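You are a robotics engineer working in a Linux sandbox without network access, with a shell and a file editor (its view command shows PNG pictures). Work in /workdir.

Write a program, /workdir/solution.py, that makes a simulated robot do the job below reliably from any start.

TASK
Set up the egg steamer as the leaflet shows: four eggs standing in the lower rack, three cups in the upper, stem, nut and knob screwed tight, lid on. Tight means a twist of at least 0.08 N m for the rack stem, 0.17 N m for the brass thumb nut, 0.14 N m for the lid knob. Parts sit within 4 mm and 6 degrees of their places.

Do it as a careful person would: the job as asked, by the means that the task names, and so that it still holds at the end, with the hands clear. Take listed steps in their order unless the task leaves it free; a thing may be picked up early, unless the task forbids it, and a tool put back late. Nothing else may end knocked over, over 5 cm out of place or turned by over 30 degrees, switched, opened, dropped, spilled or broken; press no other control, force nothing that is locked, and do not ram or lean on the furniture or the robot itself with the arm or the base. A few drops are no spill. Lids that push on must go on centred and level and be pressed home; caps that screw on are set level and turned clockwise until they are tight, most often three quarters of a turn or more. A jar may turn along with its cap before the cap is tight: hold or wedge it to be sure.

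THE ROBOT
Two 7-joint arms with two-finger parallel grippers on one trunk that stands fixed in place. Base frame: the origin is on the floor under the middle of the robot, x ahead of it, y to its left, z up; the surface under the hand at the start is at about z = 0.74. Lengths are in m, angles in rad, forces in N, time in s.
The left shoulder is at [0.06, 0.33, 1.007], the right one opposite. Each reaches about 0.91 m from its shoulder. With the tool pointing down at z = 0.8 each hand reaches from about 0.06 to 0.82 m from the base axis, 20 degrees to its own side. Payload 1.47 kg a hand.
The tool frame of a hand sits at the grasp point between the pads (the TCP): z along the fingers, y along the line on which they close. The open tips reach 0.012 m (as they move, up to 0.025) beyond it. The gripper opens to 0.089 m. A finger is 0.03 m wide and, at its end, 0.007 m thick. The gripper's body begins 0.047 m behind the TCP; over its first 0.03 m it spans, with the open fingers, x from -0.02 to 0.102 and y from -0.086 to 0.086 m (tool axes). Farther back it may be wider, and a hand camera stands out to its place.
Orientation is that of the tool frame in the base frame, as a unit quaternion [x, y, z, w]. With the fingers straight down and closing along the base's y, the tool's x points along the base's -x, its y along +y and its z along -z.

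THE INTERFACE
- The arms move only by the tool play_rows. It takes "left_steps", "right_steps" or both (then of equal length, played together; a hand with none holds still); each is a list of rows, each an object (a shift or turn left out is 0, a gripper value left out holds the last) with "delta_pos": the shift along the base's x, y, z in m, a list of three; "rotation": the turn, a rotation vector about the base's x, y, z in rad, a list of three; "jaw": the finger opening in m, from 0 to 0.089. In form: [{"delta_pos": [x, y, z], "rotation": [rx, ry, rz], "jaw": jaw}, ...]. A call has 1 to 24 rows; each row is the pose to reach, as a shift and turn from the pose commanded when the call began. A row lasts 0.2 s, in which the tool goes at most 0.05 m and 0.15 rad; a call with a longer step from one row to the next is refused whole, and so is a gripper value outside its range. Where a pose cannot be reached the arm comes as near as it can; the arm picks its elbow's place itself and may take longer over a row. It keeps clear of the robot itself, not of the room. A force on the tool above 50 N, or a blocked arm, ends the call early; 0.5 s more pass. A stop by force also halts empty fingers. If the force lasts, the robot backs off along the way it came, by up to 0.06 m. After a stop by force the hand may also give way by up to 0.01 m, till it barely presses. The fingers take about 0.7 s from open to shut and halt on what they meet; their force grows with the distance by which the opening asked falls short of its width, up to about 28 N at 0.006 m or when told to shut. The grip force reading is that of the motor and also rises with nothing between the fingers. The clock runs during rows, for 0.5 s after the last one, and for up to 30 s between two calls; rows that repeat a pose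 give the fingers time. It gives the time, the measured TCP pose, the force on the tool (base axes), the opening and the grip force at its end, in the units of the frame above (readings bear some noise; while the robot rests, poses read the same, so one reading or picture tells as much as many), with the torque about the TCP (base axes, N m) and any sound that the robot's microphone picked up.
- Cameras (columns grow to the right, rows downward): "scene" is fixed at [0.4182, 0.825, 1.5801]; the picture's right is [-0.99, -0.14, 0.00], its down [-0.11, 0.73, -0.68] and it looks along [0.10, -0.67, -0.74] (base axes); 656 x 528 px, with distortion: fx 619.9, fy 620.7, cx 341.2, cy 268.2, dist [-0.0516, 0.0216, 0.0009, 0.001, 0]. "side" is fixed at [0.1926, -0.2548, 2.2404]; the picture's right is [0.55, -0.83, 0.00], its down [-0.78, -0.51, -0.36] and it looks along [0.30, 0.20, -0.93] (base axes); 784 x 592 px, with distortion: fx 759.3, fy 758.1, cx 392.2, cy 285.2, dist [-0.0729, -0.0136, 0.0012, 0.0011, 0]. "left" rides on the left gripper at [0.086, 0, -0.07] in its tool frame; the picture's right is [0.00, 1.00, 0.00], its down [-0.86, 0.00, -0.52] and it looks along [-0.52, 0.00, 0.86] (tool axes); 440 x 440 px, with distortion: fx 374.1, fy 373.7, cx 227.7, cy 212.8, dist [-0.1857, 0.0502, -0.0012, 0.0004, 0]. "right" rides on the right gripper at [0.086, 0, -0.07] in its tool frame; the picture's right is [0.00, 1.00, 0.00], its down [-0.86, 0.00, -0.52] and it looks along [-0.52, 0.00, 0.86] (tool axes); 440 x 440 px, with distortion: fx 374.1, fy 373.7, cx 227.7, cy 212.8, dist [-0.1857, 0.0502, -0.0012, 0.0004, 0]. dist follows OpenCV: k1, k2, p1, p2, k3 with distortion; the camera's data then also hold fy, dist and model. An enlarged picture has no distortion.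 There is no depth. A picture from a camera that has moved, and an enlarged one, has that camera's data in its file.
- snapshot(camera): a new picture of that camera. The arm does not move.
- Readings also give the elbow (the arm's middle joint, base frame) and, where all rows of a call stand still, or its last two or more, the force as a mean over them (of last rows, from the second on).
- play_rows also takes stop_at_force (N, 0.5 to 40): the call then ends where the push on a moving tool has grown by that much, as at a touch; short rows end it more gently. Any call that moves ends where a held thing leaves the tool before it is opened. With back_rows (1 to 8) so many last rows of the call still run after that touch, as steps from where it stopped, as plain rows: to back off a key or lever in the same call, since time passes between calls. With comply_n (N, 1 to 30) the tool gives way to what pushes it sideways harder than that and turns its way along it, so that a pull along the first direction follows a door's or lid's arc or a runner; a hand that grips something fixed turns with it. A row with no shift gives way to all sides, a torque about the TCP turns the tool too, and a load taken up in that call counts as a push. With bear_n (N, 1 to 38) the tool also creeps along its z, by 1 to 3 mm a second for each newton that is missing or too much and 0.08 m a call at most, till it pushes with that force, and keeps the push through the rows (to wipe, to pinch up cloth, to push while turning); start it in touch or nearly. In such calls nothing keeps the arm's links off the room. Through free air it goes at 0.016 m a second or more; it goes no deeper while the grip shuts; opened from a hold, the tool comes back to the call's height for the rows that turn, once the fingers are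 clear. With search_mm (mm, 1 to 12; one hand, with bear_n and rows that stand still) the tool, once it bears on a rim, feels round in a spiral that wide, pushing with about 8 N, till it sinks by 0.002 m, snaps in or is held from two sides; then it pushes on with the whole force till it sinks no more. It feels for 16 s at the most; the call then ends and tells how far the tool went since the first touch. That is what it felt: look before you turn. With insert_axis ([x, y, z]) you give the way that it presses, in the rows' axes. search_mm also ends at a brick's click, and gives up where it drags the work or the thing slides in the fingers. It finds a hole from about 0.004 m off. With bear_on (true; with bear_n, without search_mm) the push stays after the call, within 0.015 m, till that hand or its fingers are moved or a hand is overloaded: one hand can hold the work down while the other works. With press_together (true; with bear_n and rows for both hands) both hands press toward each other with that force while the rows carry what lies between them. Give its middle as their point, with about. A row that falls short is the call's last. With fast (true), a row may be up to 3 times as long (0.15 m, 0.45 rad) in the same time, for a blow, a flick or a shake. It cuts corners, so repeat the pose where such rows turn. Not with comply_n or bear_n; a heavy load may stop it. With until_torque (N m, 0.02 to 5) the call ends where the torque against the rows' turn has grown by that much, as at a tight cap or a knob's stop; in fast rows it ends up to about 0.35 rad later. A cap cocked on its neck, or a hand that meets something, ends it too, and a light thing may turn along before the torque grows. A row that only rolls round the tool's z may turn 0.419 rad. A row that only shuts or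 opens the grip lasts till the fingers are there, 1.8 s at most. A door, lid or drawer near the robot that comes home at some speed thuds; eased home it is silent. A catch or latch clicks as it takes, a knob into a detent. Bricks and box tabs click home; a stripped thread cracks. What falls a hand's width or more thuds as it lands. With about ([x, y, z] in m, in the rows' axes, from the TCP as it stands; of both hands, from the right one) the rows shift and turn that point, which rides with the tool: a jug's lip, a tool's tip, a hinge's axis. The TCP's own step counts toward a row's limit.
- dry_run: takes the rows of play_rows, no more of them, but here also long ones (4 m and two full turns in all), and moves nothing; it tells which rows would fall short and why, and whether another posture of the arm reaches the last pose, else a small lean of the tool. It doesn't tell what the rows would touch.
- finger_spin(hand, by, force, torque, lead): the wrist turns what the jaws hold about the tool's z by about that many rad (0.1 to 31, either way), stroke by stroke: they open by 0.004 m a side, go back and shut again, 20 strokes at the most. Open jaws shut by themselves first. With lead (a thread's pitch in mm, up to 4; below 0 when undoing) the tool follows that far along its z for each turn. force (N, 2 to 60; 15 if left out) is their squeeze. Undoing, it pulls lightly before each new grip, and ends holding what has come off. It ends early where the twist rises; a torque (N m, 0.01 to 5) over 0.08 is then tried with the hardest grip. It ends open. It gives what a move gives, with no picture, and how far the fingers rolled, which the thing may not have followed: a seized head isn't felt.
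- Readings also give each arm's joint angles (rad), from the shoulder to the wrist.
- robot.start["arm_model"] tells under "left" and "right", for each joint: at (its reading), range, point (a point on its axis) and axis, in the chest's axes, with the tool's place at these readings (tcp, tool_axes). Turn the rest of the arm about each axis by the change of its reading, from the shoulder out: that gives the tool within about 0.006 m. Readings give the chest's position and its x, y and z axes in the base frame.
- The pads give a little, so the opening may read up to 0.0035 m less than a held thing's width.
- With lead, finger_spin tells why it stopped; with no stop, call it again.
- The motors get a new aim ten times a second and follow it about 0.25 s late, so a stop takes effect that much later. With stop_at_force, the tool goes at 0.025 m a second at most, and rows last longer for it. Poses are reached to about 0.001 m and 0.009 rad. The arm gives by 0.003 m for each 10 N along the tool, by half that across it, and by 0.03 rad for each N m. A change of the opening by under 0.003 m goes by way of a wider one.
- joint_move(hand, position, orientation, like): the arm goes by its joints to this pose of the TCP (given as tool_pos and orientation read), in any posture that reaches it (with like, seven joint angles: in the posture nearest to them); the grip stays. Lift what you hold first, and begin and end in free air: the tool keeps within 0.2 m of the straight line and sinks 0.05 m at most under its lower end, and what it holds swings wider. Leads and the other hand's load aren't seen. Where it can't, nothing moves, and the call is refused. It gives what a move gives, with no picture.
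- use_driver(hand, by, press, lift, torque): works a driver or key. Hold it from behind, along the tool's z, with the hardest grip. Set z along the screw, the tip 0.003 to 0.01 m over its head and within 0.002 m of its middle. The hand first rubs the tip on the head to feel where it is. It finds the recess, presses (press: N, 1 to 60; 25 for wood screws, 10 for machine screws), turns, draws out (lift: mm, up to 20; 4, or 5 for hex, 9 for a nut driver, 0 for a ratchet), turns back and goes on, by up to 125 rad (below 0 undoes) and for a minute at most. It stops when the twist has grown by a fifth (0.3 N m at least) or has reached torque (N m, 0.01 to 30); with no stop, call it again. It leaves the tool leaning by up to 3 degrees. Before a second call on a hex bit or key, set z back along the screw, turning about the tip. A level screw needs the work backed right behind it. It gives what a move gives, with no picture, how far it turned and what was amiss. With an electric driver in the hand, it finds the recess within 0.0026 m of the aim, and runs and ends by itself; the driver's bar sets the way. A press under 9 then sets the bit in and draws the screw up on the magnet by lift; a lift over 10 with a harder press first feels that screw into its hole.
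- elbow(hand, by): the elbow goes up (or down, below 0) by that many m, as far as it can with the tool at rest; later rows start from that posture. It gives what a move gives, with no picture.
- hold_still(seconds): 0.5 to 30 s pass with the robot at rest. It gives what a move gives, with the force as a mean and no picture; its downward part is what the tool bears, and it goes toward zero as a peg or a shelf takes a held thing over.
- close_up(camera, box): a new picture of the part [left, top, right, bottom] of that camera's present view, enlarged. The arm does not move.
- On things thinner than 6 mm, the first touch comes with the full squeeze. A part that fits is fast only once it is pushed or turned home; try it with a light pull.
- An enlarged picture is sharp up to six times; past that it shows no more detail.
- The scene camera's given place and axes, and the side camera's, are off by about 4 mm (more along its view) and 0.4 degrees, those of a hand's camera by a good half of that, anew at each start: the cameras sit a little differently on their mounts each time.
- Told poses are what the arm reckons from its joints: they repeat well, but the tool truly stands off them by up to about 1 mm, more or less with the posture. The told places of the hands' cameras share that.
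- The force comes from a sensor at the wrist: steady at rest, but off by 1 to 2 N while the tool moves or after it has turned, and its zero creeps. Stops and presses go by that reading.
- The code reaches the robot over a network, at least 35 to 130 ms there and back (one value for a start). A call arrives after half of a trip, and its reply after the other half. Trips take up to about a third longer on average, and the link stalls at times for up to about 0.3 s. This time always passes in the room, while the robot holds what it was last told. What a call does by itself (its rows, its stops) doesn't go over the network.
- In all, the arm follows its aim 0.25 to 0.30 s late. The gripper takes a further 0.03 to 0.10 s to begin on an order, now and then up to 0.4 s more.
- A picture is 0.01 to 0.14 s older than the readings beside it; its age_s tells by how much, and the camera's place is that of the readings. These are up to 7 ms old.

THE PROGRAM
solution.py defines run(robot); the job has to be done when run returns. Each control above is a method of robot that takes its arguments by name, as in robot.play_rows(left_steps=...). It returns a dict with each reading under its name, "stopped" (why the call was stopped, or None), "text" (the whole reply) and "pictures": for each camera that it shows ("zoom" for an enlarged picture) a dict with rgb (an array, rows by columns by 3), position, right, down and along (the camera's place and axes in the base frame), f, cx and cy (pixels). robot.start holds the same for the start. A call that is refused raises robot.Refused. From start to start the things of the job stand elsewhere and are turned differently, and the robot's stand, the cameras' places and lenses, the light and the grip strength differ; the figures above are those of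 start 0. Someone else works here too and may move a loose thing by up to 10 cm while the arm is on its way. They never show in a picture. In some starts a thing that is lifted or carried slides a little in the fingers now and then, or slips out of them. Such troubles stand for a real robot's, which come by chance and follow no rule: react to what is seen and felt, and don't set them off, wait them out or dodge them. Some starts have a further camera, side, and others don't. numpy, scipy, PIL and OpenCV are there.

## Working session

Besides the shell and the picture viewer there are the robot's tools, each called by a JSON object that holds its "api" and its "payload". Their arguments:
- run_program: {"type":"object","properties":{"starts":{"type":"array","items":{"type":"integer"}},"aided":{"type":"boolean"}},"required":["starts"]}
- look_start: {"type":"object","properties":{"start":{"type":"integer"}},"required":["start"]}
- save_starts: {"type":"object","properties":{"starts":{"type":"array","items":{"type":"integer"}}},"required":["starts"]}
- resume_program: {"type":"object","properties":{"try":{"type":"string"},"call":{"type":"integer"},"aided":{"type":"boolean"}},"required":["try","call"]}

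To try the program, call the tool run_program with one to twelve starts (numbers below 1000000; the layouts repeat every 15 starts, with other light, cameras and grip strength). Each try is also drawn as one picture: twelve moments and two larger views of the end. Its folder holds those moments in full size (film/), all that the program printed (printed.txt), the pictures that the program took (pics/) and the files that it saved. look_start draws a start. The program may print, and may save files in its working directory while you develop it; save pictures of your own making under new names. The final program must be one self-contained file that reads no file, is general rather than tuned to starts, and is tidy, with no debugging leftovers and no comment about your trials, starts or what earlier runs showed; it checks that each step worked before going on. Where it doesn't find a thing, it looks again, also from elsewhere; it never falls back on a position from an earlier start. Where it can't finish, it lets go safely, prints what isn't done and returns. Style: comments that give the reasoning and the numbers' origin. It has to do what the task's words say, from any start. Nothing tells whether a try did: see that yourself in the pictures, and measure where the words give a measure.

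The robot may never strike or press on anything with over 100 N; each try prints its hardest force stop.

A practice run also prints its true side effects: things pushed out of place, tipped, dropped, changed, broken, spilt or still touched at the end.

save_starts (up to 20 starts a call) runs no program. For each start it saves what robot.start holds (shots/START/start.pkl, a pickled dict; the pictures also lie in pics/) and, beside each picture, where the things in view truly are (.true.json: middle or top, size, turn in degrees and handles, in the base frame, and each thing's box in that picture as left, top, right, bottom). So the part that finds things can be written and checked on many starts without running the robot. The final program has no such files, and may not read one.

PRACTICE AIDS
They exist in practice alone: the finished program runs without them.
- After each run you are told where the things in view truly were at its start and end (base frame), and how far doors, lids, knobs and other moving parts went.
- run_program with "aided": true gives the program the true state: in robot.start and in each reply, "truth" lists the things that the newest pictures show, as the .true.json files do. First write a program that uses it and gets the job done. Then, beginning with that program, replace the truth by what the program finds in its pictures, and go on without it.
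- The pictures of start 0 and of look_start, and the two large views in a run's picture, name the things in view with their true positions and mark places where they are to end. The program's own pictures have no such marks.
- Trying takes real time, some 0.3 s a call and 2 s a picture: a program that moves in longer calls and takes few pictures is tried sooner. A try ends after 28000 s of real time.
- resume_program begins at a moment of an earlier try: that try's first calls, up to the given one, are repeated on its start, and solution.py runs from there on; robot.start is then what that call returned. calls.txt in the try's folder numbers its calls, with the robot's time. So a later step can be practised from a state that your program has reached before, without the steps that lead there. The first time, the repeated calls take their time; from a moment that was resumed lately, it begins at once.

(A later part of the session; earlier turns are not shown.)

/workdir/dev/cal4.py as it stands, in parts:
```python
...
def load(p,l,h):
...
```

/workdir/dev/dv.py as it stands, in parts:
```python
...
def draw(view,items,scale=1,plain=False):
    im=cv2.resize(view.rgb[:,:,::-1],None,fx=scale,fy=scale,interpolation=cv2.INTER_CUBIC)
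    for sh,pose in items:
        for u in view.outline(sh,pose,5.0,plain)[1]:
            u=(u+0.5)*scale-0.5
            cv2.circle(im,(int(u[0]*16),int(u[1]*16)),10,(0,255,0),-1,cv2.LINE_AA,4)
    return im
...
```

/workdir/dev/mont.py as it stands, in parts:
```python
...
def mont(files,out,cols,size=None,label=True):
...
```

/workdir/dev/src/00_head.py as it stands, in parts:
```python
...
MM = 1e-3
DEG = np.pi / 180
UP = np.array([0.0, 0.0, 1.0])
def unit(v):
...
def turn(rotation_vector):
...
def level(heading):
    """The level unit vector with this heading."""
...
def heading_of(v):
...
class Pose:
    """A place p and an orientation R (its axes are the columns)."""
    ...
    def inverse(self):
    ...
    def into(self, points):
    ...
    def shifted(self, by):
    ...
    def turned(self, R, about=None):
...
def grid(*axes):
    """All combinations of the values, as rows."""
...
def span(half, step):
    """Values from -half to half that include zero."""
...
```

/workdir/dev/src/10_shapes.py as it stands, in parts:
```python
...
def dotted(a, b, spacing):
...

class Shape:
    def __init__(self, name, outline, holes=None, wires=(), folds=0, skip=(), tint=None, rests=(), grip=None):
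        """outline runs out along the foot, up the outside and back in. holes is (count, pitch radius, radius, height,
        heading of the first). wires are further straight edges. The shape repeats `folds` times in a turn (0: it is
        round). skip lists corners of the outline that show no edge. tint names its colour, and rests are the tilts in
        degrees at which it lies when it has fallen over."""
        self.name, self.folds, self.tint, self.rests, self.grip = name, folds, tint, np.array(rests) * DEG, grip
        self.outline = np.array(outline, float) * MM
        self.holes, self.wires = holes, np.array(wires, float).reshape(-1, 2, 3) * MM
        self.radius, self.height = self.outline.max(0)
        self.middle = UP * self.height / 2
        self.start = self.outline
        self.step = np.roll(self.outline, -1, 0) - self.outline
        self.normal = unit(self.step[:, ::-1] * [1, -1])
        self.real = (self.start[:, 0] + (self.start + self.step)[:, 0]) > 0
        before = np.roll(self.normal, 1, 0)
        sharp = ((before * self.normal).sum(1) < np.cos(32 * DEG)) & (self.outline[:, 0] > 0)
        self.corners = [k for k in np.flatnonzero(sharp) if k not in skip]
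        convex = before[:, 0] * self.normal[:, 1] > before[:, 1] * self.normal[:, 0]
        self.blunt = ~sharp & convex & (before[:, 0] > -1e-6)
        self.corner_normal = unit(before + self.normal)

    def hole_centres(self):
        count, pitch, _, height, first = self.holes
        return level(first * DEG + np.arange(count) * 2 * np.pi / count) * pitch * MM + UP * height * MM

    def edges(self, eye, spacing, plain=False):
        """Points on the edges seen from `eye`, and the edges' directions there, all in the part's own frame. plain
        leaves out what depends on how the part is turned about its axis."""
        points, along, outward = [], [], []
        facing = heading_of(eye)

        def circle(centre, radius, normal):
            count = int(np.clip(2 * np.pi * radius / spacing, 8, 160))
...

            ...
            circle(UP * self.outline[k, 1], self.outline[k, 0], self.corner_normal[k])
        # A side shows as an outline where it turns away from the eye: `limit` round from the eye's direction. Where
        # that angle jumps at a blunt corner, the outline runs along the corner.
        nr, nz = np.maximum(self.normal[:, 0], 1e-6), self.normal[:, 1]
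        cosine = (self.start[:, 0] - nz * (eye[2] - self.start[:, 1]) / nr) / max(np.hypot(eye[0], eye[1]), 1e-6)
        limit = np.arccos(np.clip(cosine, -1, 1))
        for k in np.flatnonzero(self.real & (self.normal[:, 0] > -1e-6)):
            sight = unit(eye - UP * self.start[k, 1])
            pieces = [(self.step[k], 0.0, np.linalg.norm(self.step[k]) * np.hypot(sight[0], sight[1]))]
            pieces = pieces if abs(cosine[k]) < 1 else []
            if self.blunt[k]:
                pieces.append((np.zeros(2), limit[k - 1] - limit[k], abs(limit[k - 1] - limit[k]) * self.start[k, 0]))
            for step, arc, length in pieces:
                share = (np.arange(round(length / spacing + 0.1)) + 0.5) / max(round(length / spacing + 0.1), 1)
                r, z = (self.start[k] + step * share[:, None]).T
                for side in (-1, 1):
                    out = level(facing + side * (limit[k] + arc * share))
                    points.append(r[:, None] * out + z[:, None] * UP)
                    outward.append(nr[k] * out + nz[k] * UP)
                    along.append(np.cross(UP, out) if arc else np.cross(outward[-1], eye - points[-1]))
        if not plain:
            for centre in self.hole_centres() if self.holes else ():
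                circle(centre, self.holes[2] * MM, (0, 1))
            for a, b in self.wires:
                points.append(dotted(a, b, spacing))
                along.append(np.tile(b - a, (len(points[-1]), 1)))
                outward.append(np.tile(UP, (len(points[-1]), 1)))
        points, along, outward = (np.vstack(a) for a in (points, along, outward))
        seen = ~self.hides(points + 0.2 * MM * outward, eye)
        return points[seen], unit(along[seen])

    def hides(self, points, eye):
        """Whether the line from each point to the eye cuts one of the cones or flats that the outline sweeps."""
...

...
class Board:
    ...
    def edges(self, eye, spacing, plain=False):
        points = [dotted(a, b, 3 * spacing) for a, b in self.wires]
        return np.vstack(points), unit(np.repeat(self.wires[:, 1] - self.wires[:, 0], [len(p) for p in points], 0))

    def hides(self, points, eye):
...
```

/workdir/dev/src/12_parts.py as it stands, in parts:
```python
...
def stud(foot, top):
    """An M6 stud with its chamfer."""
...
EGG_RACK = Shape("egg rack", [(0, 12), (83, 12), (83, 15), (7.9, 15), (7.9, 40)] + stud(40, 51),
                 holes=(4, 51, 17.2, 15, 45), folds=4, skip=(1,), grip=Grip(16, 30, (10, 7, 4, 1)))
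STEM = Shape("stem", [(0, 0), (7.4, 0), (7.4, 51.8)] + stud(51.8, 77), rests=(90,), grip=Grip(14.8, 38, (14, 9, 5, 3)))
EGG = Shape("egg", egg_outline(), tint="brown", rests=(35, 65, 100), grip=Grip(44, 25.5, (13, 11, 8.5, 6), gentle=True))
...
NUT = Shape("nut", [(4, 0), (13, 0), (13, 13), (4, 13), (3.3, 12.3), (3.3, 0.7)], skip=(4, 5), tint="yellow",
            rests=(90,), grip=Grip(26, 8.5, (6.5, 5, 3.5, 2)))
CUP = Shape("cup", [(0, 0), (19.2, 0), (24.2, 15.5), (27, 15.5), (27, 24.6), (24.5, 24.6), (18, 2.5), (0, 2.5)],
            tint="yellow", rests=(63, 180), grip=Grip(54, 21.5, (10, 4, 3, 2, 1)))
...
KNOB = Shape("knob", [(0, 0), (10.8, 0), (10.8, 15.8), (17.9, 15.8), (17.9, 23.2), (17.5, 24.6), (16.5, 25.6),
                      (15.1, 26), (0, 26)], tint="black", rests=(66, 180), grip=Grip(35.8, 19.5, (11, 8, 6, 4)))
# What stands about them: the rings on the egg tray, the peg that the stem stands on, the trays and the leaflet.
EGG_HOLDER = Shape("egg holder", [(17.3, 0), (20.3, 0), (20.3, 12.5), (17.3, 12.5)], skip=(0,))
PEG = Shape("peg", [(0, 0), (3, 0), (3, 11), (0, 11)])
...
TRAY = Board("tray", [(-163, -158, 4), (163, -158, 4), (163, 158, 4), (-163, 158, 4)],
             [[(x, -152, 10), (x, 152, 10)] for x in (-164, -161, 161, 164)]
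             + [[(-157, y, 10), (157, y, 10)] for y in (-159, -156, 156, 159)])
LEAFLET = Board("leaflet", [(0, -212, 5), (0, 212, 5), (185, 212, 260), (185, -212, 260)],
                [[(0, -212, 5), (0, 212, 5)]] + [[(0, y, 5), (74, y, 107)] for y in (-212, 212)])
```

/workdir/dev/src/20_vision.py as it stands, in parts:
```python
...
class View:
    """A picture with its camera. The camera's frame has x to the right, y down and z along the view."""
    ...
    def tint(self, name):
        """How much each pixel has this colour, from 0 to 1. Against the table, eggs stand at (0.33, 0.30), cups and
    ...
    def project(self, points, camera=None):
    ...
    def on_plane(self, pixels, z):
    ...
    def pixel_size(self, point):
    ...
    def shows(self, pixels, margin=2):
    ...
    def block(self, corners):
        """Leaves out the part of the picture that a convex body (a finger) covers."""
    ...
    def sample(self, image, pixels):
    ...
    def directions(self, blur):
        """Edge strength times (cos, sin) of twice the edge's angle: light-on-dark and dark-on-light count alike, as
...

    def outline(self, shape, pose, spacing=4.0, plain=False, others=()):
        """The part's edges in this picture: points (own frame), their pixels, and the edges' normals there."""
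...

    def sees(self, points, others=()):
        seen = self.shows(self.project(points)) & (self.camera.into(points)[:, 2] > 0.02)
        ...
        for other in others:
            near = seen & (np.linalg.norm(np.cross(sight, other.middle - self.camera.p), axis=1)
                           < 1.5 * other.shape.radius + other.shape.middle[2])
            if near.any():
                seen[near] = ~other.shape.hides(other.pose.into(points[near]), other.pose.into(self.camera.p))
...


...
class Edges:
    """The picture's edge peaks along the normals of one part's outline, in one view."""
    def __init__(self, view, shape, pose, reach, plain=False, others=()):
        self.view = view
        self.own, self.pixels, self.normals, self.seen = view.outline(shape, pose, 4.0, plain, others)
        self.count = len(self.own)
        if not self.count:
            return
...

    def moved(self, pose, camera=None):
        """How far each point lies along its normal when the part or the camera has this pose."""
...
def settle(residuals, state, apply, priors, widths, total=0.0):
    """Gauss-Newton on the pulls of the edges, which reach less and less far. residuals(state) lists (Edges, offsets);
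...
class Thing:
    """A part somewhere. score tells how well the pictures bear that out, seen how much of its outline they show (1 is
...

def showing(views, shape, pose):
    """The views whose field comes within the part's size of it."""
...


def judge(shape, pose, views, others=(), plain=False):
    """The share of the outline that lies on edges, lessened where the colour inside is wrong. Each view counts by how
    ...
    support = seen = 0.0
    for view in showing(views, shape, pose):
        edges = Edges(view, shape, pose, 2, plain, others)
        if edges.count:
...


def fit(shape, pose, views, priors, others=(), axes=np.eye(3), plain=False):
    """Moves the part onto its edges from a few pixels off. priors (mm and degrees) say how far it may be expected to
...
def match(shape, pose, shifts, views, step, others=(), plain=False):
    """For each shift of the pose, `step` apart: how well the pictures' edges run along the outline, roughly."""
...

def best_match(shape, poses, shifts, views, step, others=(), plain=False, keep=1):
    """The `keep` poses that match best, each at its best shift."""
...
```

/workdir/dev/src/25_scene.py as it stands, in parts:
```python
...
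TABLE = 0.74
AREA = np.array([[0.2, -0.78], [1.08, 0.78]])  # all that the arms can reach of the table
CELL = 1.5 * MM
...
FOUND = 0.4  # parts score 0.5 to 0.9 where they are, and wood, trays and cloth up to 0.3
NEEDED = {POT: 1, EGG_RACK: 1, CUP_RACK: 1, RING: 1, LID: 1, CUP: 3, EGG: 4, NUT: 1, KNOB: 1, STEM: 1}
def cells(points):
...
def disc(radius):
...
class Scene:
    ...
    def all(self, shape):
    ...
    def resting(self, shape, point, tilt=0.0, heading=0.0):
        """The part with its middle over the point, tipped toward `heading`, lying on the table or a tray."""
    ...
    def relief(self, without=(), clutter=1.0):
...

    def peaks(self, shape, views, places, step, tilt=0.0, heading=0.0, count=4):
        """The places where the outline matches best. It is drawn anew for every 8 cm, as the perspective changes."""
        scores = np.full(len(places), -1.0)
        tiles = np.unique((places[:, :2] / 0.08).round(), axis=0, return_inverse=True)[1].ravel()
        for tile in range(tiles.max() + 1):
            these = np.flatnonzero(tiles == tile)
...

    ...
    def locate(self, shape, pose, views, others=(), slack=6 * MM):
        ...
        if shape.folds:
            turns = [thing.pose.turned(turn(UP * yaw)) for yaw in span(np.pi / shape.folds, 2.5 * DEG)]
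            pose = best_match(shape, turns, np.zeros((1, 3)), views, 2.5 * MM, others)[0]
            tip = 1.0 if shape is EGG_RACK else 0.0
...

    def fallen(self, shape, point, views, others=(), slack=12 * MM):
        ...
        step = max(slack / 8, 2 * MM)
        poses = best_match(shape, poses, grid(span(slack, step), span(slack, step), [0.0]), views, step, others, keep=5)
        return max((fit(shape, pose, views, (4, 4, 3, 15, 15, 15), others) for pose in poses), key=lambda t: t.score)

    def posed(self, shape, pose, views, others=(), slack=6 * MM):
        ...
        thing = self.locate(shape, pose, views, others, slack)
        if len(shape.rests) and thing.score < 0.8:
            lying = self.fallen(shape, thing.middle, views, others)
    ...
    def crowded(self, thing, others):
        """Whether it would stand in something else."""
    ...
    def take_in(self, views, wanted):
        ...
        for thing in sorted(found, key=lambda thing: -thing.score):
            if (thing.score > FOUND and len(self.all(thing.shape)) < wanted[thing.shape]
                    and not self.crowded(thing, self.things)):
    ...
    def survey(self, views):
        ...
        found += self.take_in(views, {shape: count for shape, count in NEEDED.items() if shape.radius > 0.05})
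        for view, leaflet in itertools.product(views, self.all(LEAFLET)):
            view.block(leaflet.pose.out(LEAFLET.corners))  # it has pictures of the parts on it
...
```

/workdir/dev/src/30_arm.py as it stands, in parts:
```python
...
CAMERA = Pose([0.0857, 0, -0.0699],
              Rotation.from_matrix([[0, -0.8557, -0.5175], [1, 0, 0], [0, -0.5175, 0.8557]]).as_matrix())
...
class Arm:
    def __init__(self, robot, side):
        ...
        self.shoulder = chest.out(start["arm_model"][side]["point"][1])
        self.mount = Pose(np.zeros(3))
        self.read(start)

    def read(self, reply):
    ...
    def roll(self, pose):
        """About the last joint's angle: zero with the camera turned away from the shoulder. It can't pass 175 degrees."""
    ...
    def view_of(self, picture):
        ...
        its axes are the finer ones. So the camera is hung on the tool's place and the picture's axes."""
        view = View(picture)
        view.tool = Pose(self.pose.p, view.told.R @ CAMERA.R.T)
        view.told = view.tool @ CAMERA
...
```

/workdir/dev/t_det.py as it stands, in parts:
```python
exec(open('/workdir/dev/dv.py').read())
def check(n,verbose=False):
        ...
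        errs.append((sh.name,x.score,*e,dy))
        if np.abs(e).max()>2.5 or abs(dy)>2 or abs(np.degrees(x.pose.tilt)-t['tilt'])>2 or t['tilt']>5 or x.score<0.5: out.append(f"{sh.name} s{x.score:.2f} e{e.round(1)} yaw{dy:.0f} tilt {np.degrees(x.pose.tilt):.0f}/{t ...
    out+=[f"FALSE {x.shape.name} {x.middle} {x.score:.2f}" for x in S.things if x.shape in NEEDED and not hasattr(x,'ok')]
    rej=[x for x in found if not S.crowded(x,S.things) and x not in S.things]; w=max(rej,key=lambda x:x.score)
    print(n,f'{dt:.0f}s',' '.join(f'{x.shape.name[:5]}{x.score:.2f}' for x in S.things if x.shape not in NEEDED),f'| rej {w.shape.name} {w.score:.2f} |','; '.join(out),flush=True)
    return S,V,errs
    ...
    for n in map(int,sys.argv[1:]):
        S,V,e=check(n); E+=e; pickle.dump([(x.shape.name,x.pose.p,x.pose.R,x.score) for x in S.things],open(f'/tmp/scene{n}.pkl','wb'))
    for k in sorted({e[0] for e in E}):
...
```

View /tmp/a.png

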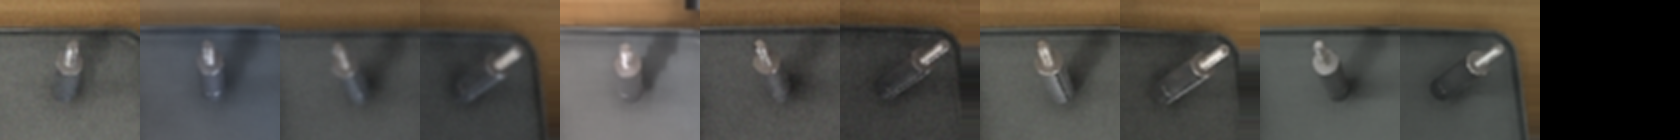

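```bash
cd /workdir && python3 - <<'E'
f='dev/src/10_shapes.py'; s=open(f).read()
a=s.index("        self.start = self.outline"); b=s.index("    def hole_centres")
s=s[:a]+'''        self.start, self.step = self.outline, np.roll(self.outline, -1, 0) - self.outline
        self.normal = unit(self.step[:, ::-1] * [1, -1])
        self.real = 2 * self.start[:, 0] + self.step[:, 0] > 0  # all but the piece on the axis
        self.outer = self.real & (self.normal[:, 0] > -1e-6)
        before = np.roll(self.normal, 1, 0)
        sharp = ((before * self.normal).sum(1) < np.cos(32 * DEG)) & (self.start[:, 0] > 0)
        convex = before[:, 0] * self.normal[:, 1] > before[:, 1] * self.normal[:, 0]
        self.blunt = ~sharp & convex & self.outer & np.roll(self.outer, 1)
        # An edge is a row: where it starts (radius, height, angle), how these change along it, and the way out of the
        # part there (radial, upward).
        self.circles = np.array([[*self.start[k], 0, 0, 0, 2 * np.pi, *unit(before[k] + self.normal[k])]
                                 for k in np.flatnonzero(sharp) if k not in skip]).reshape(-1, 8)

'''+s[b:]
a=s.index("        points, along, outward = [], [], []"); b=s.index("    def hides(self")
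s=s[:a]+'''        # A side shows as an outline where it turns away from the eye: `limit` round from the eye's direction. Where
        # that angle jumps at a blunt corner, the outline runs along the corner.
        nr, nz = np.maximum(self.normal[:, 0], 1e-6), self.normal[:, 1]
        cosine = (self.start[:, 0] - nz * (eye[2] - self.start[:, 1]) / nr) / max(np.hypot(eye[0], eye[1]), 1e-6)
        limit = np.arccos(np.clip(cosine, -1, 1))
        sides = np.c_[self.start, limit, self.step, 0 * limit, self.normal][self.outer & (np.abs(cosine) < 1)]
        arcs = np.c_[self.start, limit, 0 * self.step, np.roll(limit, 1) - limit, self.normal][self.blunt]
        rows = np.vstack([sides, arcs])
        rows = np.vstack([self.circles, rows, rows * [1, 1, -1, 1, 1, -1, 1, 1]])
        centres = np.zeros((len(rows), 3))
        if self.holes and not plain:
            rows = np.vstack([rows] + [[self.holes[2] * MM, 0, 0, 0, 0, 2 * np.pi, 0, 1]] * self.holes[0])
            centres = np.vstack([centres, self.hole_centres()])
        slant = np.linalg.norm(unit(eye - self.middle)[:2])
        lengths = slant * np.hypot(rows[:, 3], rows[:, 4]) + np.abs(rows[:, 0] * rows[:, 5])
        counts = np.minimum(np.round(lengths / spacing + 0.1), 160).astype(int)
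        row = np.repeat(np.arange(len(rows)), counts)
        share = (np.arange(len(row)) - (counts.cumsum() - counts)[row] + 0.5) / counts[row]
        r, z, angle = (rows[row, :3] + share[:, None] * rows[row, 3:6]).T[..., None]
        dr, dz, turning, nr, nz = rows[row, 3:].T[..., None]
        out = level(heading_of(eye) + angle[:, 0])
        points = centres[row] + r * out + z * UP
        along = dr * out + dz * UP + turning * out[:, [1, 0, 2]] * [-1, 1, 0]
        outward = nr * out + nz * UP
        if len(self.wires) and not plain:
            more, ways = wired(self.wires, spacing)
            points, along, outward = np.vstack([points, more]), np.vstack([along, ways]), np.vstack([outward, 0 * more])
        seen = ~self.hides(points + 0.2 * MM * outward, eye)
        return points[seen], unit(along[seen])

'''+s[b:]
s=s.replace('''class Shape:
''','''def wired(wires, spacing):
    """Points along straight edges, and the edges' directions."""
    points = [dotted(a, b, spacing) for a, b in wires]
    return np.vstack(points), unit(np.repeat(wires[:, 1] - wires[:, 0], [len(p) for p in points], 0))


class Shape:
''',1)
s=s.replace('''        points = [dotted(a, b, 3 * spacing) for a, b in self.wires]
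        return np.vstack(points), unit(np.repeat(self.wires[:, 1] - self.wires[:, 0], [len(p) for p in points], 0))
''','''        return wired(self.wires, 3 * spacing)
''')
open(f,'w').write(s)

f='dev/src/20_vision.py'; s=open(f).read()
a=s.index("    def outline(self"); b=s.index("    def sees(")
s=s[:a]+'''    def outline(self, shape, pose, spacing, plain=False):
        """The part's edges every `spacing` pixels: points (own frame), their pixels, and the edges' normals there."""
        own, along = shape.edges(pose.into(self.camera.p), spacing * self.pixel_size(pose.out(shape.middle)), plain)
        pixels = self.project(pose.out(own))
        return own, pixels, unit(self.project(pose.out(own + 1e-4 * along)) - pixels)[:, ::-1] * [1, -1]

'''+s[b:]
s=s.replace('''        self.own, self.pixels, self.normals, self.seen = view.outline(shape, pose, 4.0, plain, others)
        self.count = len(self.own)
''','''        outline = view.outline(shape, pose, 4.0, plain)
        seen = view.sees(pose.out(outline[0]), others)
        self.own, self.pixels, self.normals = (a[seen] for a in outline)
        self.count = len(self.own)
        self.seen = self.count / max(len(seen), 1)
''')
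s=s.replace('''            near = seen & (np.linalg.norm(np.cross(sight, other.middle - self.camera.p), axis=1)
                           < 1.5 * other.shape.radius + other.shape.middle[2])
''','''            way = other.middle - self.camera.p
            near = seen & (way @ way - (sight @ way) ** 2 < (1.5 * other.shape.radius + other.shape.middle[2]) ** 2)
''')
a=s.index("def showing("); b=s.index("def judge(")
s=s[:a]+'''def showing(views, shape, pose, most=5):
    """The views whose field comes within the part's size of it, those that have it nearest their middle first."""
    middle = pose.out(shape.middle)
    off = [np.abs(view.project(middle) - view.size / 2).max() - shape.radius / view.pixel_size(middle)
           if view.camera.into(middle)[2] > 0.03 else np.inf for view in views]
    return [views[k] for k in np.argsort(off)[:most] if off[k] < views[k].size[0] / 2]


'''+s[b:]
a=s.index("    for view in showing(views, shape, pose):\n        own, _, normals"); b=s.index("def best_match")
s=s[:a]+'''    for view in showing(views, shape, pose, 3):
        own, pixels, normals = view.outline(shape, pose, 5.0, plain)
        usable = np.flatnonzero(view.sees(pose.out(own), others) | ~view.shows(pixels))
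        usable = usable[::1 + len(usable) // 90]
        if len(usable):
            pixels = view.project(pose.out(own[usable]) + shifts[:, None])
            blur = float(np.clip(round(0.5 * step / view.pixel_size(pose.out(shape.middle)) + 0.4), 1, 6))
            x, y = normals[usable].T
            along = (view.sample(view.directions(blur), pixels) * np.c_[x * x - y * y, 2 * x * y]).sum(2)
            shown = view.shows(pixels)
            total, count = total + (along * shown).mean(1), count + shown.mean(1)
    return total / (count + 0.3)


'''+s[b:]
s+='''

def align(views, things):
    """Each hand's camera is also turned by some tenths of a degree, about the pads by which its place was set. Views of
    the same large parts from different sides tell by how much. Gives the corrected mounts."""
    sides = sorted({view.side for view in views})
    pads = CAMERA.into([0, 0, 0.005])

    def apply(state, step):
        turns, shifts = step[:3 * len(sides)].reshape(-1, 3), step[3 * len(sides):].reshape(-1, 3)
        return ({side: state[0][side].turned(turn(by), pads) for side, by in zip(sides, turns)},
                [pose.shifted(by) for pose, by in zip(state[1], shifts)])

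    state = {view.side: view.told.inverse() @ view.camera for view in views}, [thing.pose for thing in things]
    priors, total = np.r_[np.full(3 * len(sides), 0.25 * DEG), np.tile([3 * MM, 3 * MM, 0.5 * MM], len(things))], 0.0
    for reach, widths in ((5, (2, 2, 1.5)), (3, (1, 1))):
        found = [(k, Edges(view, thing.shape, state[1][k], reach, others=things[:k] + things[k + 1:]))
                 for k, thing in enumerate(things) for view in showing(views, thing.shape, thing.pose)]
        state, total = settle(lambda state: [(edges, edges.moved(state[1][k], edges.view.told @ state[0][edges.view.side]))
                                             for k, edges in found if edges.count], state, apply, priors, widths, total)
        for view in views:
            view.camera = view.told @ state[0][view.side]
    for thing, pose in zip(things, state[1]):
        thing.pose = pose
    return state[0]
'''
open(f,'w').write(s)

f='dev/src/30_arm.py'; s=open(f).read()
s=s.replace('''        view = View(picture)
        view.tool''','''        view = View(picture, self.wood)
        view.side = self.side
        view.tool''').replace('''        self.mount = Pose(np.zeros(3))
''','''        self.mount, self.wood = Pose(np.zeros(3)), None
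''')
open(f,'w').write(s)

f='dev/src/25_scene.py'; s=open(f).read()
s=s.replace('''        tiles = np.unique((places[:, :2] / 0.08).round(), axis=0, return_inverse=True)[1].ravel()
        for tile in range(tiles.max() + 1):''','''        tiles = (places[:, :2] / max(0.1, shape.radius)).round() @ [1, 100]
        for tile in np.unique(tiles):''').replace("every 8 cm","every 10 cm")
s=s.replace('''        if len(shape.rests) and thing.score < 0.8:''','''        if shape.tint and thing.score < 0.8:''')
s=s.replace('''        for view, leaflet in itertools''','''        self.mounts = align(views, [thing for thing in self.things if thing.shape in NEEDED])
        for view, leaflet in itertools''')
s=s.replace("thing.score > FOUND and","thing.score > 0.25 and")
s=s.replace("span(np.pi / shape.folds, 2.5 * DEG)","span(np.pi / shape.folds, 4 * DEG)").replace("np.zeros((1, 3)), views, 2.5 * MM, others)","np.zeros((1, 3)), views, 4 * MM)")
s=s.replace("views, step, others, keep=5)","showing(views, shape, poses[0], 2),\n                           step, others, keep=4)")
open(f,'w').write(s)
f='dev/dv.py'; s=open(f).read()
s=s.replace("for u in view.outline(sh,pose,5.0,plain)[1]:","o=view.outline(sh,pose,5.0,plain)\n        for u in o[1][view.sees(pose.out(o[0]))]:")
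open(f,'w').write(s)
E
(OMP_NUM_THREADS=1 python3 dev/t_det.py 16 17 18 19 20 21 22 23 > /tmp/o1 &  OMP_NUM_THREADS=1 python3 dev/t_det.py 24 25 26 27 28 29 30 >/tmp/o2; wait); sed 's/egg h/h/g; s/ yaw0 tilt 0\/0//g' /tmp/o1 /tmp/o2
```

```text
16 36s leafl0.72 tray0.60 tray0.50 h0.77 h0.76 | rej leaflet 0.69 | MISS stem [ 0.78 -0.46  0.78]; FALSE stem [0.86 0.7  0.78] 0.47
17 34s leafl0.79 tray0.67 tray0.52 h0.75 h0.72 | rej leaflet 0.75 | MISS egg rack [0.58 0.33 0.77]; stem s0.47 e[-0.   0.9  0.4]
18 38s leafl0.82 tray0.49 tray0.47 h0.69 h0.64 h0.61 | rej leaflet 0.58 | pot s0.63 e[-0.8  0.9 -2.6] yaw-0 tilt 0/0; cup rack s0.70 e[-0.8  0.6 -2.8] yaw-0 tilt 0/0; egg s0.72 e[-0.7  0.6 -2.6]
19 32s leafl0.78 tray0.53 tray0.47 h0.69 h0.69 | rej leaflet 0.56 | cup rack s0.63 e[-2.7  0.7 -0.1]; egg s0.62 e[-3.2  1.  -0.8]; egg s0.65 e[-1.9  0.2 -0.3] yaw0 tilt 33/32; cup s0.53 e[-2.5  1.4 -0.2]; MISS stem [ 0.78 -0.41  0.78]
20 43s leafl0.73 tray0.64 tray0.55 h0.78 h0.77 | rej leaflet 0.71 | MISS stem [ 0.78 -0.46  0.78]; FALSE stem [0.87 0.71 0.78] 0.37
21 33s leafl0.76 tray0.55 tray0.49 h0.62 h0.60 h0.58 | rej tray 0.45 | cup s0.61 e[ 3.1  0.8 -2.7]; cup s0.58 e[ 2.9  0.5 -1.9]; MISS stem [ 0.77 -0.44  0.78]; FALSE stem [0.87 0.71 0.78] 0.39
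22 40s leafl0.79 tray0.66 tray0.54 h0.80 h0.78 h0.76 h0.74 | rej leaflet 0.67 | MISS stem [ 0.78 -0.35  0.78]
23 34s leafl0.83 tray0.57 tray0.53 h0.74 h0.74 h0.40 | rej leaflet 0.61 | stem s0.39 e[-1.9  2.   0.3]; MISS knob [ 0.72 -0.44  0.75]; FALSE knob [0.53 0.25 0.76] 0.56
cup min 0.53 [ 0.68 -0.47  0.05  0.    0.  ] [1.2  0.64 0.89 0.  ]
cup rack min 0.62 [ 0.72 -0.95 -0.02 -0.74  0.02] [0.86 0.48 0.84 0.16]
egg min 0.51 [ 0.66 -0.77  0.07 -0.69  0.  ] [0.87 0.74 0.81 0.  ]
egg rack min 0.66 [ 0.76 -0.62  0.01 -0.43  0.01] [1.07 0.53 0.69 0.27]
knob min 0.62 [ 0.78 -0.24  0.42 -0.09  0.  ] [0.42 0.82 0.13 0.  ]
lid min 0.69 [ 0.8  -0.41  0.44 -0.37  0.  ] [0.39 0.41 0.28 0.  ]
nut min 0.51 [ 0.61 -0.84  0.79  0.41  0.  ] [0.59 0.67 0.1  0.  ]
pot min 0.58 [ 0.61 -0.43  0.48 -0.9  -0.13] [0.65 0.44 0.72 0.4 ]
ring min 0.7 [ 0.74 -0.57  0.48 -0.73  0.  ] [0.39 0.46 0.28 0.  ]
stem min 0.39 [ 0.46 -0.57  1.14  0.4   0.  ] [0.92 0.68 0.07 0.  ]
24 33s tray0.71 leafl0.59 tray0.51 h0.79 h0.77 | rej stem 0.21 | MISS stem [ 0.78 -0.41  0.78]; FALSE stem [0.84 0.7  0.78] 0.46
25 36s leafl0.74 tray0.50 tray0.48 h0.66 | rej leaflet 0.69 | MISS stem [ 0.77 -0.4   0.78]; MISS knob [ 0.83 -0.44  0.76]; FALSE stem [0.85 0.71 0.78] 0.51; FALSE knob [0.6  0.14 0.76] 0.44
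26 34s leafl0.76 tray0.54 tray0.51 h0.75 h0.74 h0.73 h0.70 | rej leaflet 0.60 | egg s0.50 e[ 1.2 -0.9  0.9] yaw0 tilt 70/100; MISS stem [ 0.78 -0.35  0.78]
27 34s leafl0.71 tray0.62 tray0.54 h0.79 h0.78 h0.76 h0.71 | rej stem 0.30 | egg s0.57 e[-0.6  1.4 -0.7] yaw0 tilt 21/0; egg s0.86 e[-0.5 -0.4  0.2] yaw0 tilt 56/55; stem s0.42 e[-1.8  0.7  0.6]
28 38s leafl0.64 tray0.53 tray0.48 h0.73 h0.71 | rej stem 0.26 | stem s0.49 e[-1.1 -0.5  0.4]
29 31s leafl0.80 tray0.72 tray0.53 h0.73 h0.72 | rej leaflet 0.64 | MISS stem [ 0.78 -0.41  0.78]; FALSE stem [0.84 0.7  0.78] 0.45
30 38s leafl0.65 tray0.60 tray0.57 h0.75 h0.74 h0.72 | rej knob 0.36 | MISS egg rack [0.58 0.38 0.77]; egg s0.49 e[-0.8  0.5 -0.2]; stem s0.48 e[-0.7  1.1  0.3]
cup min 0.58 [ 0.72 -0.17  0.19  0.22  0.  ] [0.86 0.55 0.23 0.  ]
cup rack min 0.64 [ 0.75 -0.41 -0.17 -0.55 -0.05] [0.32 0.36 0.42 0.11]
egg min 0.49 [ 0.66 -0.42  0.06 -0.64  0.  ] [0.49 0.53 0.65 0.  ]
egg rack min 0.66 [ 0.73 -0.04 -0.17 -0.17  0.1 ] [0.39 0.47 0.76 0.26]
knob min 0.74 [ 0.76 -0.98  0.97 -0.15  0.  ] [0.74 0.78 0.1  0.  ]
lid min 0.65 [ 0.75 -0.53  0.53 -0.47  0.  ] [0.5  0.56 0.57 0.  ]
nut min 0.51 [ 0.64 -0.67  0.69  0.32  0.  ] [0.79 0.66 0.18 0.  ]
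pot min 0.57 [ 0.6  -0.43  0.14 -0.43 -0.15] [0.46 0.22 0.5  0.11]
ring min 0.64 [ 0.72 -0.76  0.55 -0.79  0.  ] [0.4  0.65 0.66 0.  ]
stem min 0.42 [ 0.46 -1.2   0.4   0.44  0.  ] [0.42 0.66 0.14 0.  ]
```

```bash
cd /workdir && python3 - <<'E'
f='dev/src/25_scene.py'; s=open(f).read()
a=s.index("    def peaks(self")
s=s[:a]+'''    def scan(self, shape, views, places, step, tilt, heading):
        """How well the outline matches at each place. It is drawn anew for every 10 cm, as the perspective changes."""
        scores = np.zeros(len(places))
        tiles = (places[:, :2] / max(0.1, shape.radius)).round() @ [1, 100]
        for tile in np.unique(tiles):
            these = tiles == tile
            centre = places[these].mean(0)
            scores[these] = match(shape, self.resting(shape, centre, tilt, heading), places[these] - centre, views, step,
                                  plain=True)
        return scores

    def taken(self, shape, places, others):
        """Where the part would stand in something else, or off the table."""
        taken = self.clutter[cells(places)] > 0.03 if isinstance(shape, Shape) else np.zeros(len(places), bool)
        for other in others:
            if type(other.shape) is type(shape) and (shape, other.shape) not in ((EGG, EGG_HOLDER), (STEM, PEG)):
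                taken |= np.linalg.norm((places - other.middle)[:, :2], axis=1) < 0.8 * (shape.radius + other.shape.radius)
        return taken

    def spots(self, shape, views, others, count, near=None, within=1.0, lying=False):
        """The `count` likeliest poses of the part, by its outline and by its colour if it has one."""
        step = 2.5 * MM if shape.radius < 0.03 else 5 * MM if shape.radius < 0.1 else 10 * MM
        near = AREA.mean(0) if near is None else near[:2]
        low, high = np.maximum(near - within, AREA[0]), np.minimum(near + within, AREA[1])
        places = grid(np.arange(low[0], high[0], step), np.arange(low[1], high[1], step), [0.0])
        places = places[~self.taken(shape, places, others)]
        tinted = np.zeros(len(places)) if shape.tint else np.ones(len(places))
        for view in views if shape.tint else ():
            pixels = view.project(places + UP * (TABLE + 0.7 * shape.height))
            index = np.clip(pixels, 0, view.size - 1).astype(int)
            size = shape.radius / view.pixel_size(view.on_plane([view.centre], TABLE)[0])
            blurred = cv2.GaussianBlur(view.tint(shape.tint) * (view.blocked == 0), (0, 0), 0.4 * size)
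            tinted = np.maximum(tinted, blurred[index[:, 1], index[:, 0]] * view.shows(pixels))
        places, tinted = places[tinted > 0.4], tinted[tinted > 0.4]
        ways = [(0.0, heading) for heading in (span(8 * DEG, 4 * DEG) if isinstance(shape, Board) else [0.0])]
        if lying:
            ways += [(tilt, heading) for tilt in shape.rests for heading in np.arange(24) * np.pi / 12]
        scores = np.array([self.scan(shape, views, places, step, *way) for way in ways]) * tinted
        found = []
        while len(found) < count and len(places) and scores.max() > 0:
            way, place = np.unravel_index(scores.argmax(), scores.shape)
            found.append(self.resting(shape, places[place], *ways[way]))
            scores[:, np.linalg.norm(places - places[place], axis=1) < max(0.02, 0.4 * shape.radius)] = -1
        return found

    def standing(self, shape, pose, views, others=(), slack=6 * MM):
        """Fits a part that stands upright within `slack` of the pose."""
        if isinstance(shape, Board):
            return fit(shape, pose, views, (10, 10, 0, 0, 0, 3), others)
        step = max(slack / 5, 1.2 * MM)
        pose = best_match(shape, [pose], grid(span(slack, step), span(slack, step), [0.0]), views, step, others, True)[0]
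        give = 2 if shape in (EGG, EGG_RACK) else 0  # these may stand in a holder or on a tray's edge
        thing = fit(shape, pose, views, (4, 4, give, 0, 0, 0), others, plain=True)
        if shape.folds:
            turns = [thing.pose.turned(turn(UP * yaw)) for yaw in span(np.pi / shape.folds, 4 * DEG)]
            pose = best_match(shape, turns, np.zeros((1, 3)), views, 4 * MM)[0]
            thing = fit(shape, pose, views, (2, 2, give, give / 2, give / 2, 3), others)
        return thing

    def fallen(self, shape, point, views, others=(), slack=12 * MM):
        """Fits the part lying near the point in any of the ways that it can."""
        poses = [self.resting(shape, point, tilt, heading) for tilt in shape.rests
                 for heading in (np.arange(16) * np.pi / 8 if tilt < 3 else [0.0])]
        step = max(slack / 8, 2 * MM)
        shifts = grid(span(slack, step), span(slack, step), [0.0])
        poses = best_match(shape, poses, shifts, showing(views, shape, poses[0], 2), step, others, keep=5)
        return max((fit(shape, pose, views, (4, 4, 3, 15, 15, 15), others) for pose in poses), key=lambda t: t.score)

    def posed(self, shape, pose, views, others=(), slack=6 * MM, lying=True):
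        """The part as it stands or, if that fits the pictures clearly better, as it lies."""
        thing = self.standing(shape, self.resting(shape, pose.out(shape.middle), 0, pose.yaw), views, others, slack)
        if lying and len(shape.rests) and thing.score < 0.8:
            fallen = self.fallen(shape, pose.out(shape.middle), views, others)
            if fallen.score > thing.score + 0.08 and fallen.pose.tilt > 12 * DEG:
                return fallen
        return thing

    def take_in(self, views, wanted, least=FOUND):
        """Finds the wanted numbers of things, those that fit best first, so that each explains away its likenesses."""
        found = [self.posed(shape, pose, views, self.things, lying=shape is not STEM)
                 for shape, count in wanted.items() if len(self.all(shape)) < count
                 for pose in self.spots(shape, views, self.things, count + (1 if isinstance(shape, Board) else 4))]
        for thing in sorted(found, key=lambda thing: -thing.score):
            if (thing.score > least and len(self.all(thing.shape)) < wanted[thing.shape]
                    and not self.taken(thing.shape, thing.middle[None], self.things)[0]):
                self.things.append(thing)
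        return found

    def map_clutter(self, views):
        """What is neither wood nor a known thing is a cloth or the like, or lies beyond the table. A crumpled cloth is
        taken to rise from 10 mm at its hem, as steeply as 1.5 to 1, up to 60 mm."""
        places = grid(*(AREA[0, k] + CELL * np.arange(self.clutter.shape[k]) for k in (0, 1)), [TABLE + 0.01])
        seen, wooden = np.zeros((2, len(places)), bool)
        for view in views:
            pixels = view.project(places)
            index = np.clip(pixels, 0, view.size - 1).astype(int)
            off = view.chroma[index[:, 1], index[:, 0]] - view.wood
            seen |= view.shows(pixels)
            wooden |= view.shows(pixels) & (off.sum(1) > -0.28)  # yellow and brown things count as wood here
        self.known = seen.reshape(self.clutter.shape)
        strange = (seen & ~wooden).reshape(self.clutter.shape) & (self.relief(clutter=0).widened[5] <= TABLE + 1 * MM)
        strange = cv2.morphologyEx(strange.astype(np.uint8), cv2.MORPH_CLOSE, disc(4 * MM))
        _, labels = cv2.connectedComponents(cv2.morphologyEx(strange, cv2.MORPH_OPEN, disc(7 * MM)))
        inside = cv2.distanceTransform((labels > 0).astype(np.uint8), cv2.DIST_L2, 3) * CELL
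        large = np.unique(labels[inside > 0.022])  # wider than the knob
        self.clutter = np.minimum(0.01 + 1.5 * inside, 0.06).astype(np.float32) * np.isin(labels, large)

    def survey(self, views):
        found = self.take_in(views, {TRAY: 2, LEAFLET: 1}, 0.3)
        found += self.take_in(views, {shape: count for shape, count in NEEDED.items() if shape.radius > 0.05})
        self.mounts = align(views, [thing for thing in self.things if thing.shape in NEEDED])
        self.map_clutter(views)
        for view, leaflet in itertools.product(views, self.all(LEAFLET)):
            view.block(leaflet.pose.out(LEAFLET.corners))  # it has pictures of the parts on it
        found += self.take_in(views, {CUP: 3, EGG: 4, NUT: 1, KNOB: 1, EGG_HOLDER: 4})
        found += self.take_in(views, {STEM: 1}, 0.2)
        return found
'''
open(f,'w').write(s)
f='dev/src/12_parts.py'; s=open(f).read()
s=s.replace('stud(51.8, 77), rests=(90,), grip','stud(51.8, 77), tint="grey", rests=(90,),\n             grip')
s=s.replace('(17.3, 12.5)], skip=(0,))','(17.3, 12.5)], skip=(0,), tint="grey")')
open(f,'w').write(s)
f='dev/src/20_vision.py'; s=open(f).read()
s=s.replace("np.tile([3 * MM, 3 * MM, 0.5 * MM], len(things))","np.tile([3 * MM, 3 * MM, 0], len(things))")
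open(f,'w').write(s)
f='dev/t_det.py'; s=open(f).read()
s=s.replace("not S.crowded(x,S.things) and x not in S.things]","not S.taken(x.shape,x.middle[None],S.things)[0] and x not in S.things and x.shape in NEEDED]")
s=s.replace("pickle.dump([(x.shape.name,x.pose.p,x.pose.R,x.score) for x in S.things]","pickle.dump(([(x.shape.name,x.pose.p,x.pose.R,x.score) for x in S.things],S.clutter,S.known)")
s=s.replace("or x.score<0.5","or x.score<0.45").replace("' '.join(f'{x.shape.name[:5]}{x.score:.2f}' for x in S.things if x.shape not in NEEDED)","[len(S.all(k)) for k in (TRAY,LEAFLET,EGG_HOLDER)]")
open(f,'w').write(s)
E
cat > dev/det.sh <<'E'
cd /workdir; (OMP_NUM_THREADS=1 python3 dev/t_det.py 16 17 18 19 20 21 22 23 > /tmp/o1 &  OMP_NUM_THREADS=1 python3 dev/t_det.py 24 25 26 27 28 29 30 >/tmp/o2; wait); sed 's/ yaw0 tilt 0\/0//g' /tmp/o1 /tmp/o2 | grep -v ' min '
E
bash dev/det.sh
```

```text
16 30s [2, 1, 2] | rej stem 0.32 | 
17 31s [2, 1, 2] | rej knob 0.23 | 
18 35s [2, 1, 3] | rej stem 0.20 | 
19 36s [2, 1, 3] | rej knob 0.27 | cup rack s0.63 e[-2.6  0.5  0. ]; egg s0.61 e[-3.1  0.9 -0.6]; egg s0.65 e[-1.9  0.1 -0.1] yaw0 tilt 33/32; stem s0.35 e[-0.4  1.7  0.5]
20 37s [2, 1, 3] | rej knob 0.24 | ring s0.64 e[ 0.2  1.  -4. ]; lid s0.66 e[-0.9  0.6 -4. ]; cup s0.57 e[-0.5  1.6 -3.7]; MISS stem [ 0.78 -0.46  0.78]; FALSE stem [ 0.77 -0.58  0.78] 0.22
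21 37s [2, 1, 0] | rej knob 0.28 | cup rack s0.58 e[ 1.3 -0.2 -4. ]; cup s0.58 e[ 3.3  0.8 -3.7]; cup s0.51 e[ 3.6  0.6 -3.7]
22 29s [2, 1, 4] | rej stem 0.18 | stem s0.40 e[-0.3  1.1  0.5]
23 29s [2, 1, 3] | rej stem 0.18 | egg s0.53 e[-0.9 -0.4 -0.1] yaw0 tilt 15/0; stem s0.38 e[-1.7  2.   0.5]
24 35s [2, 1, 2] | rej stem 0.23 | MISS stem [ 0.78 -0.41  0.78]; FALSE stem [0.85 0.69 0.78] 0.26
25 32s [2, 1, 3] | rej knob 0.28 | ring s0.63 e[-0.3  0.9 -4. ]; lid s0.62 e[-1.   0.7 -4. ]; cup s0.58 e[-1.4  1.3 -3.7]; MISS stem [ 0.77 -0.4   0.78]; MISS knob [ 0.83 -0.44  0.76]; FALSE stem [0.84 0.7  0.78] 0.35
26 39s [2, 1, 4] | rej stem 0.18 | egg s0.51 e[ 1.2 -0.7  0.9] yaw0 tilt 70/100; stem s0.42 e[-0.1  1.6  0.5]
27 38s [2, 1, 4] | rej stem 0.22 | egg s0.86 e[-0.5 -0.3  0.2] yaw0 tilt 57/55; stem s0.42 e[-1.9  0.8  0.5]
28 36s [2, 1, 3] | rej pot 0.22 | 
29 36s [2, 1, 2] | rej knob 0.27 | 
30 30s [2, 1, 3] | rej stem 0.22 | 
```

```bash
cd /workdir
cat > /tmp/v.py <<'E'
exec(open('/workdir/dev/dv.py').read())
SH={s.name:s for s in list(NEEDED)+[TRAY,LEAFLET,EGG_HOLDER]}
ims=[]
for n in (20,21,24,25):
    th,cl,kn=pickle.load(open(f'/tmp/scene{n}.pkl','rb')); S=Scene(); S.things=[Thing(SH[a],Pose(p,R),s) for a,p,R,s in th]; S.clutter=cl
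    print(n,[(t.shape.name,t.pose.p[:2].round(3).tolist(),round(np.degrees(t.pose.yaw)),round(float(t.score),2)) for t in S.things if isinstance(t.shape,Board)])
    h=S.relief().heights; im=cv2.applyColorMap((np.sqrt(np.clip((h-TABLE)/0.1,0,1))*255).astype(np.uint8),cv2.COLORMAP_TURBO); im[~kn]//=2
    ims.append(im[::-1,::-1].copy())
mont(ims,'/tmp/a.png',2,640)
E
python3 /tmp/v.py
```

```text
20 [('leaflet', [0.831, -0.073], 0, 0.71), ('tray', [0.65, 0.21], 0, 0.64), ('tray', [0.61, -0.666], 0, 0.54)]
21 [('leaflet', [0.833, -0.07], 0, 0.76), ('tray', [0.611, -0.652], -1, 0.52), ('tray', [0.641, -0.338], -1, 0.5)]
24 [('tray', [0.653, 0.262], 0, 0.7), ('leaflet', [0.834, -0.02], 0, 0.59), ('tray', [0.649, -0.301], 0, 0.5)]
25 [('leaflet', [0.199, -0.194], 0, 0.73), ('tray', [0.651, 0.261], 0, 0.5), ('tray', [0.639, -0.608], -1, 0.43)]
```

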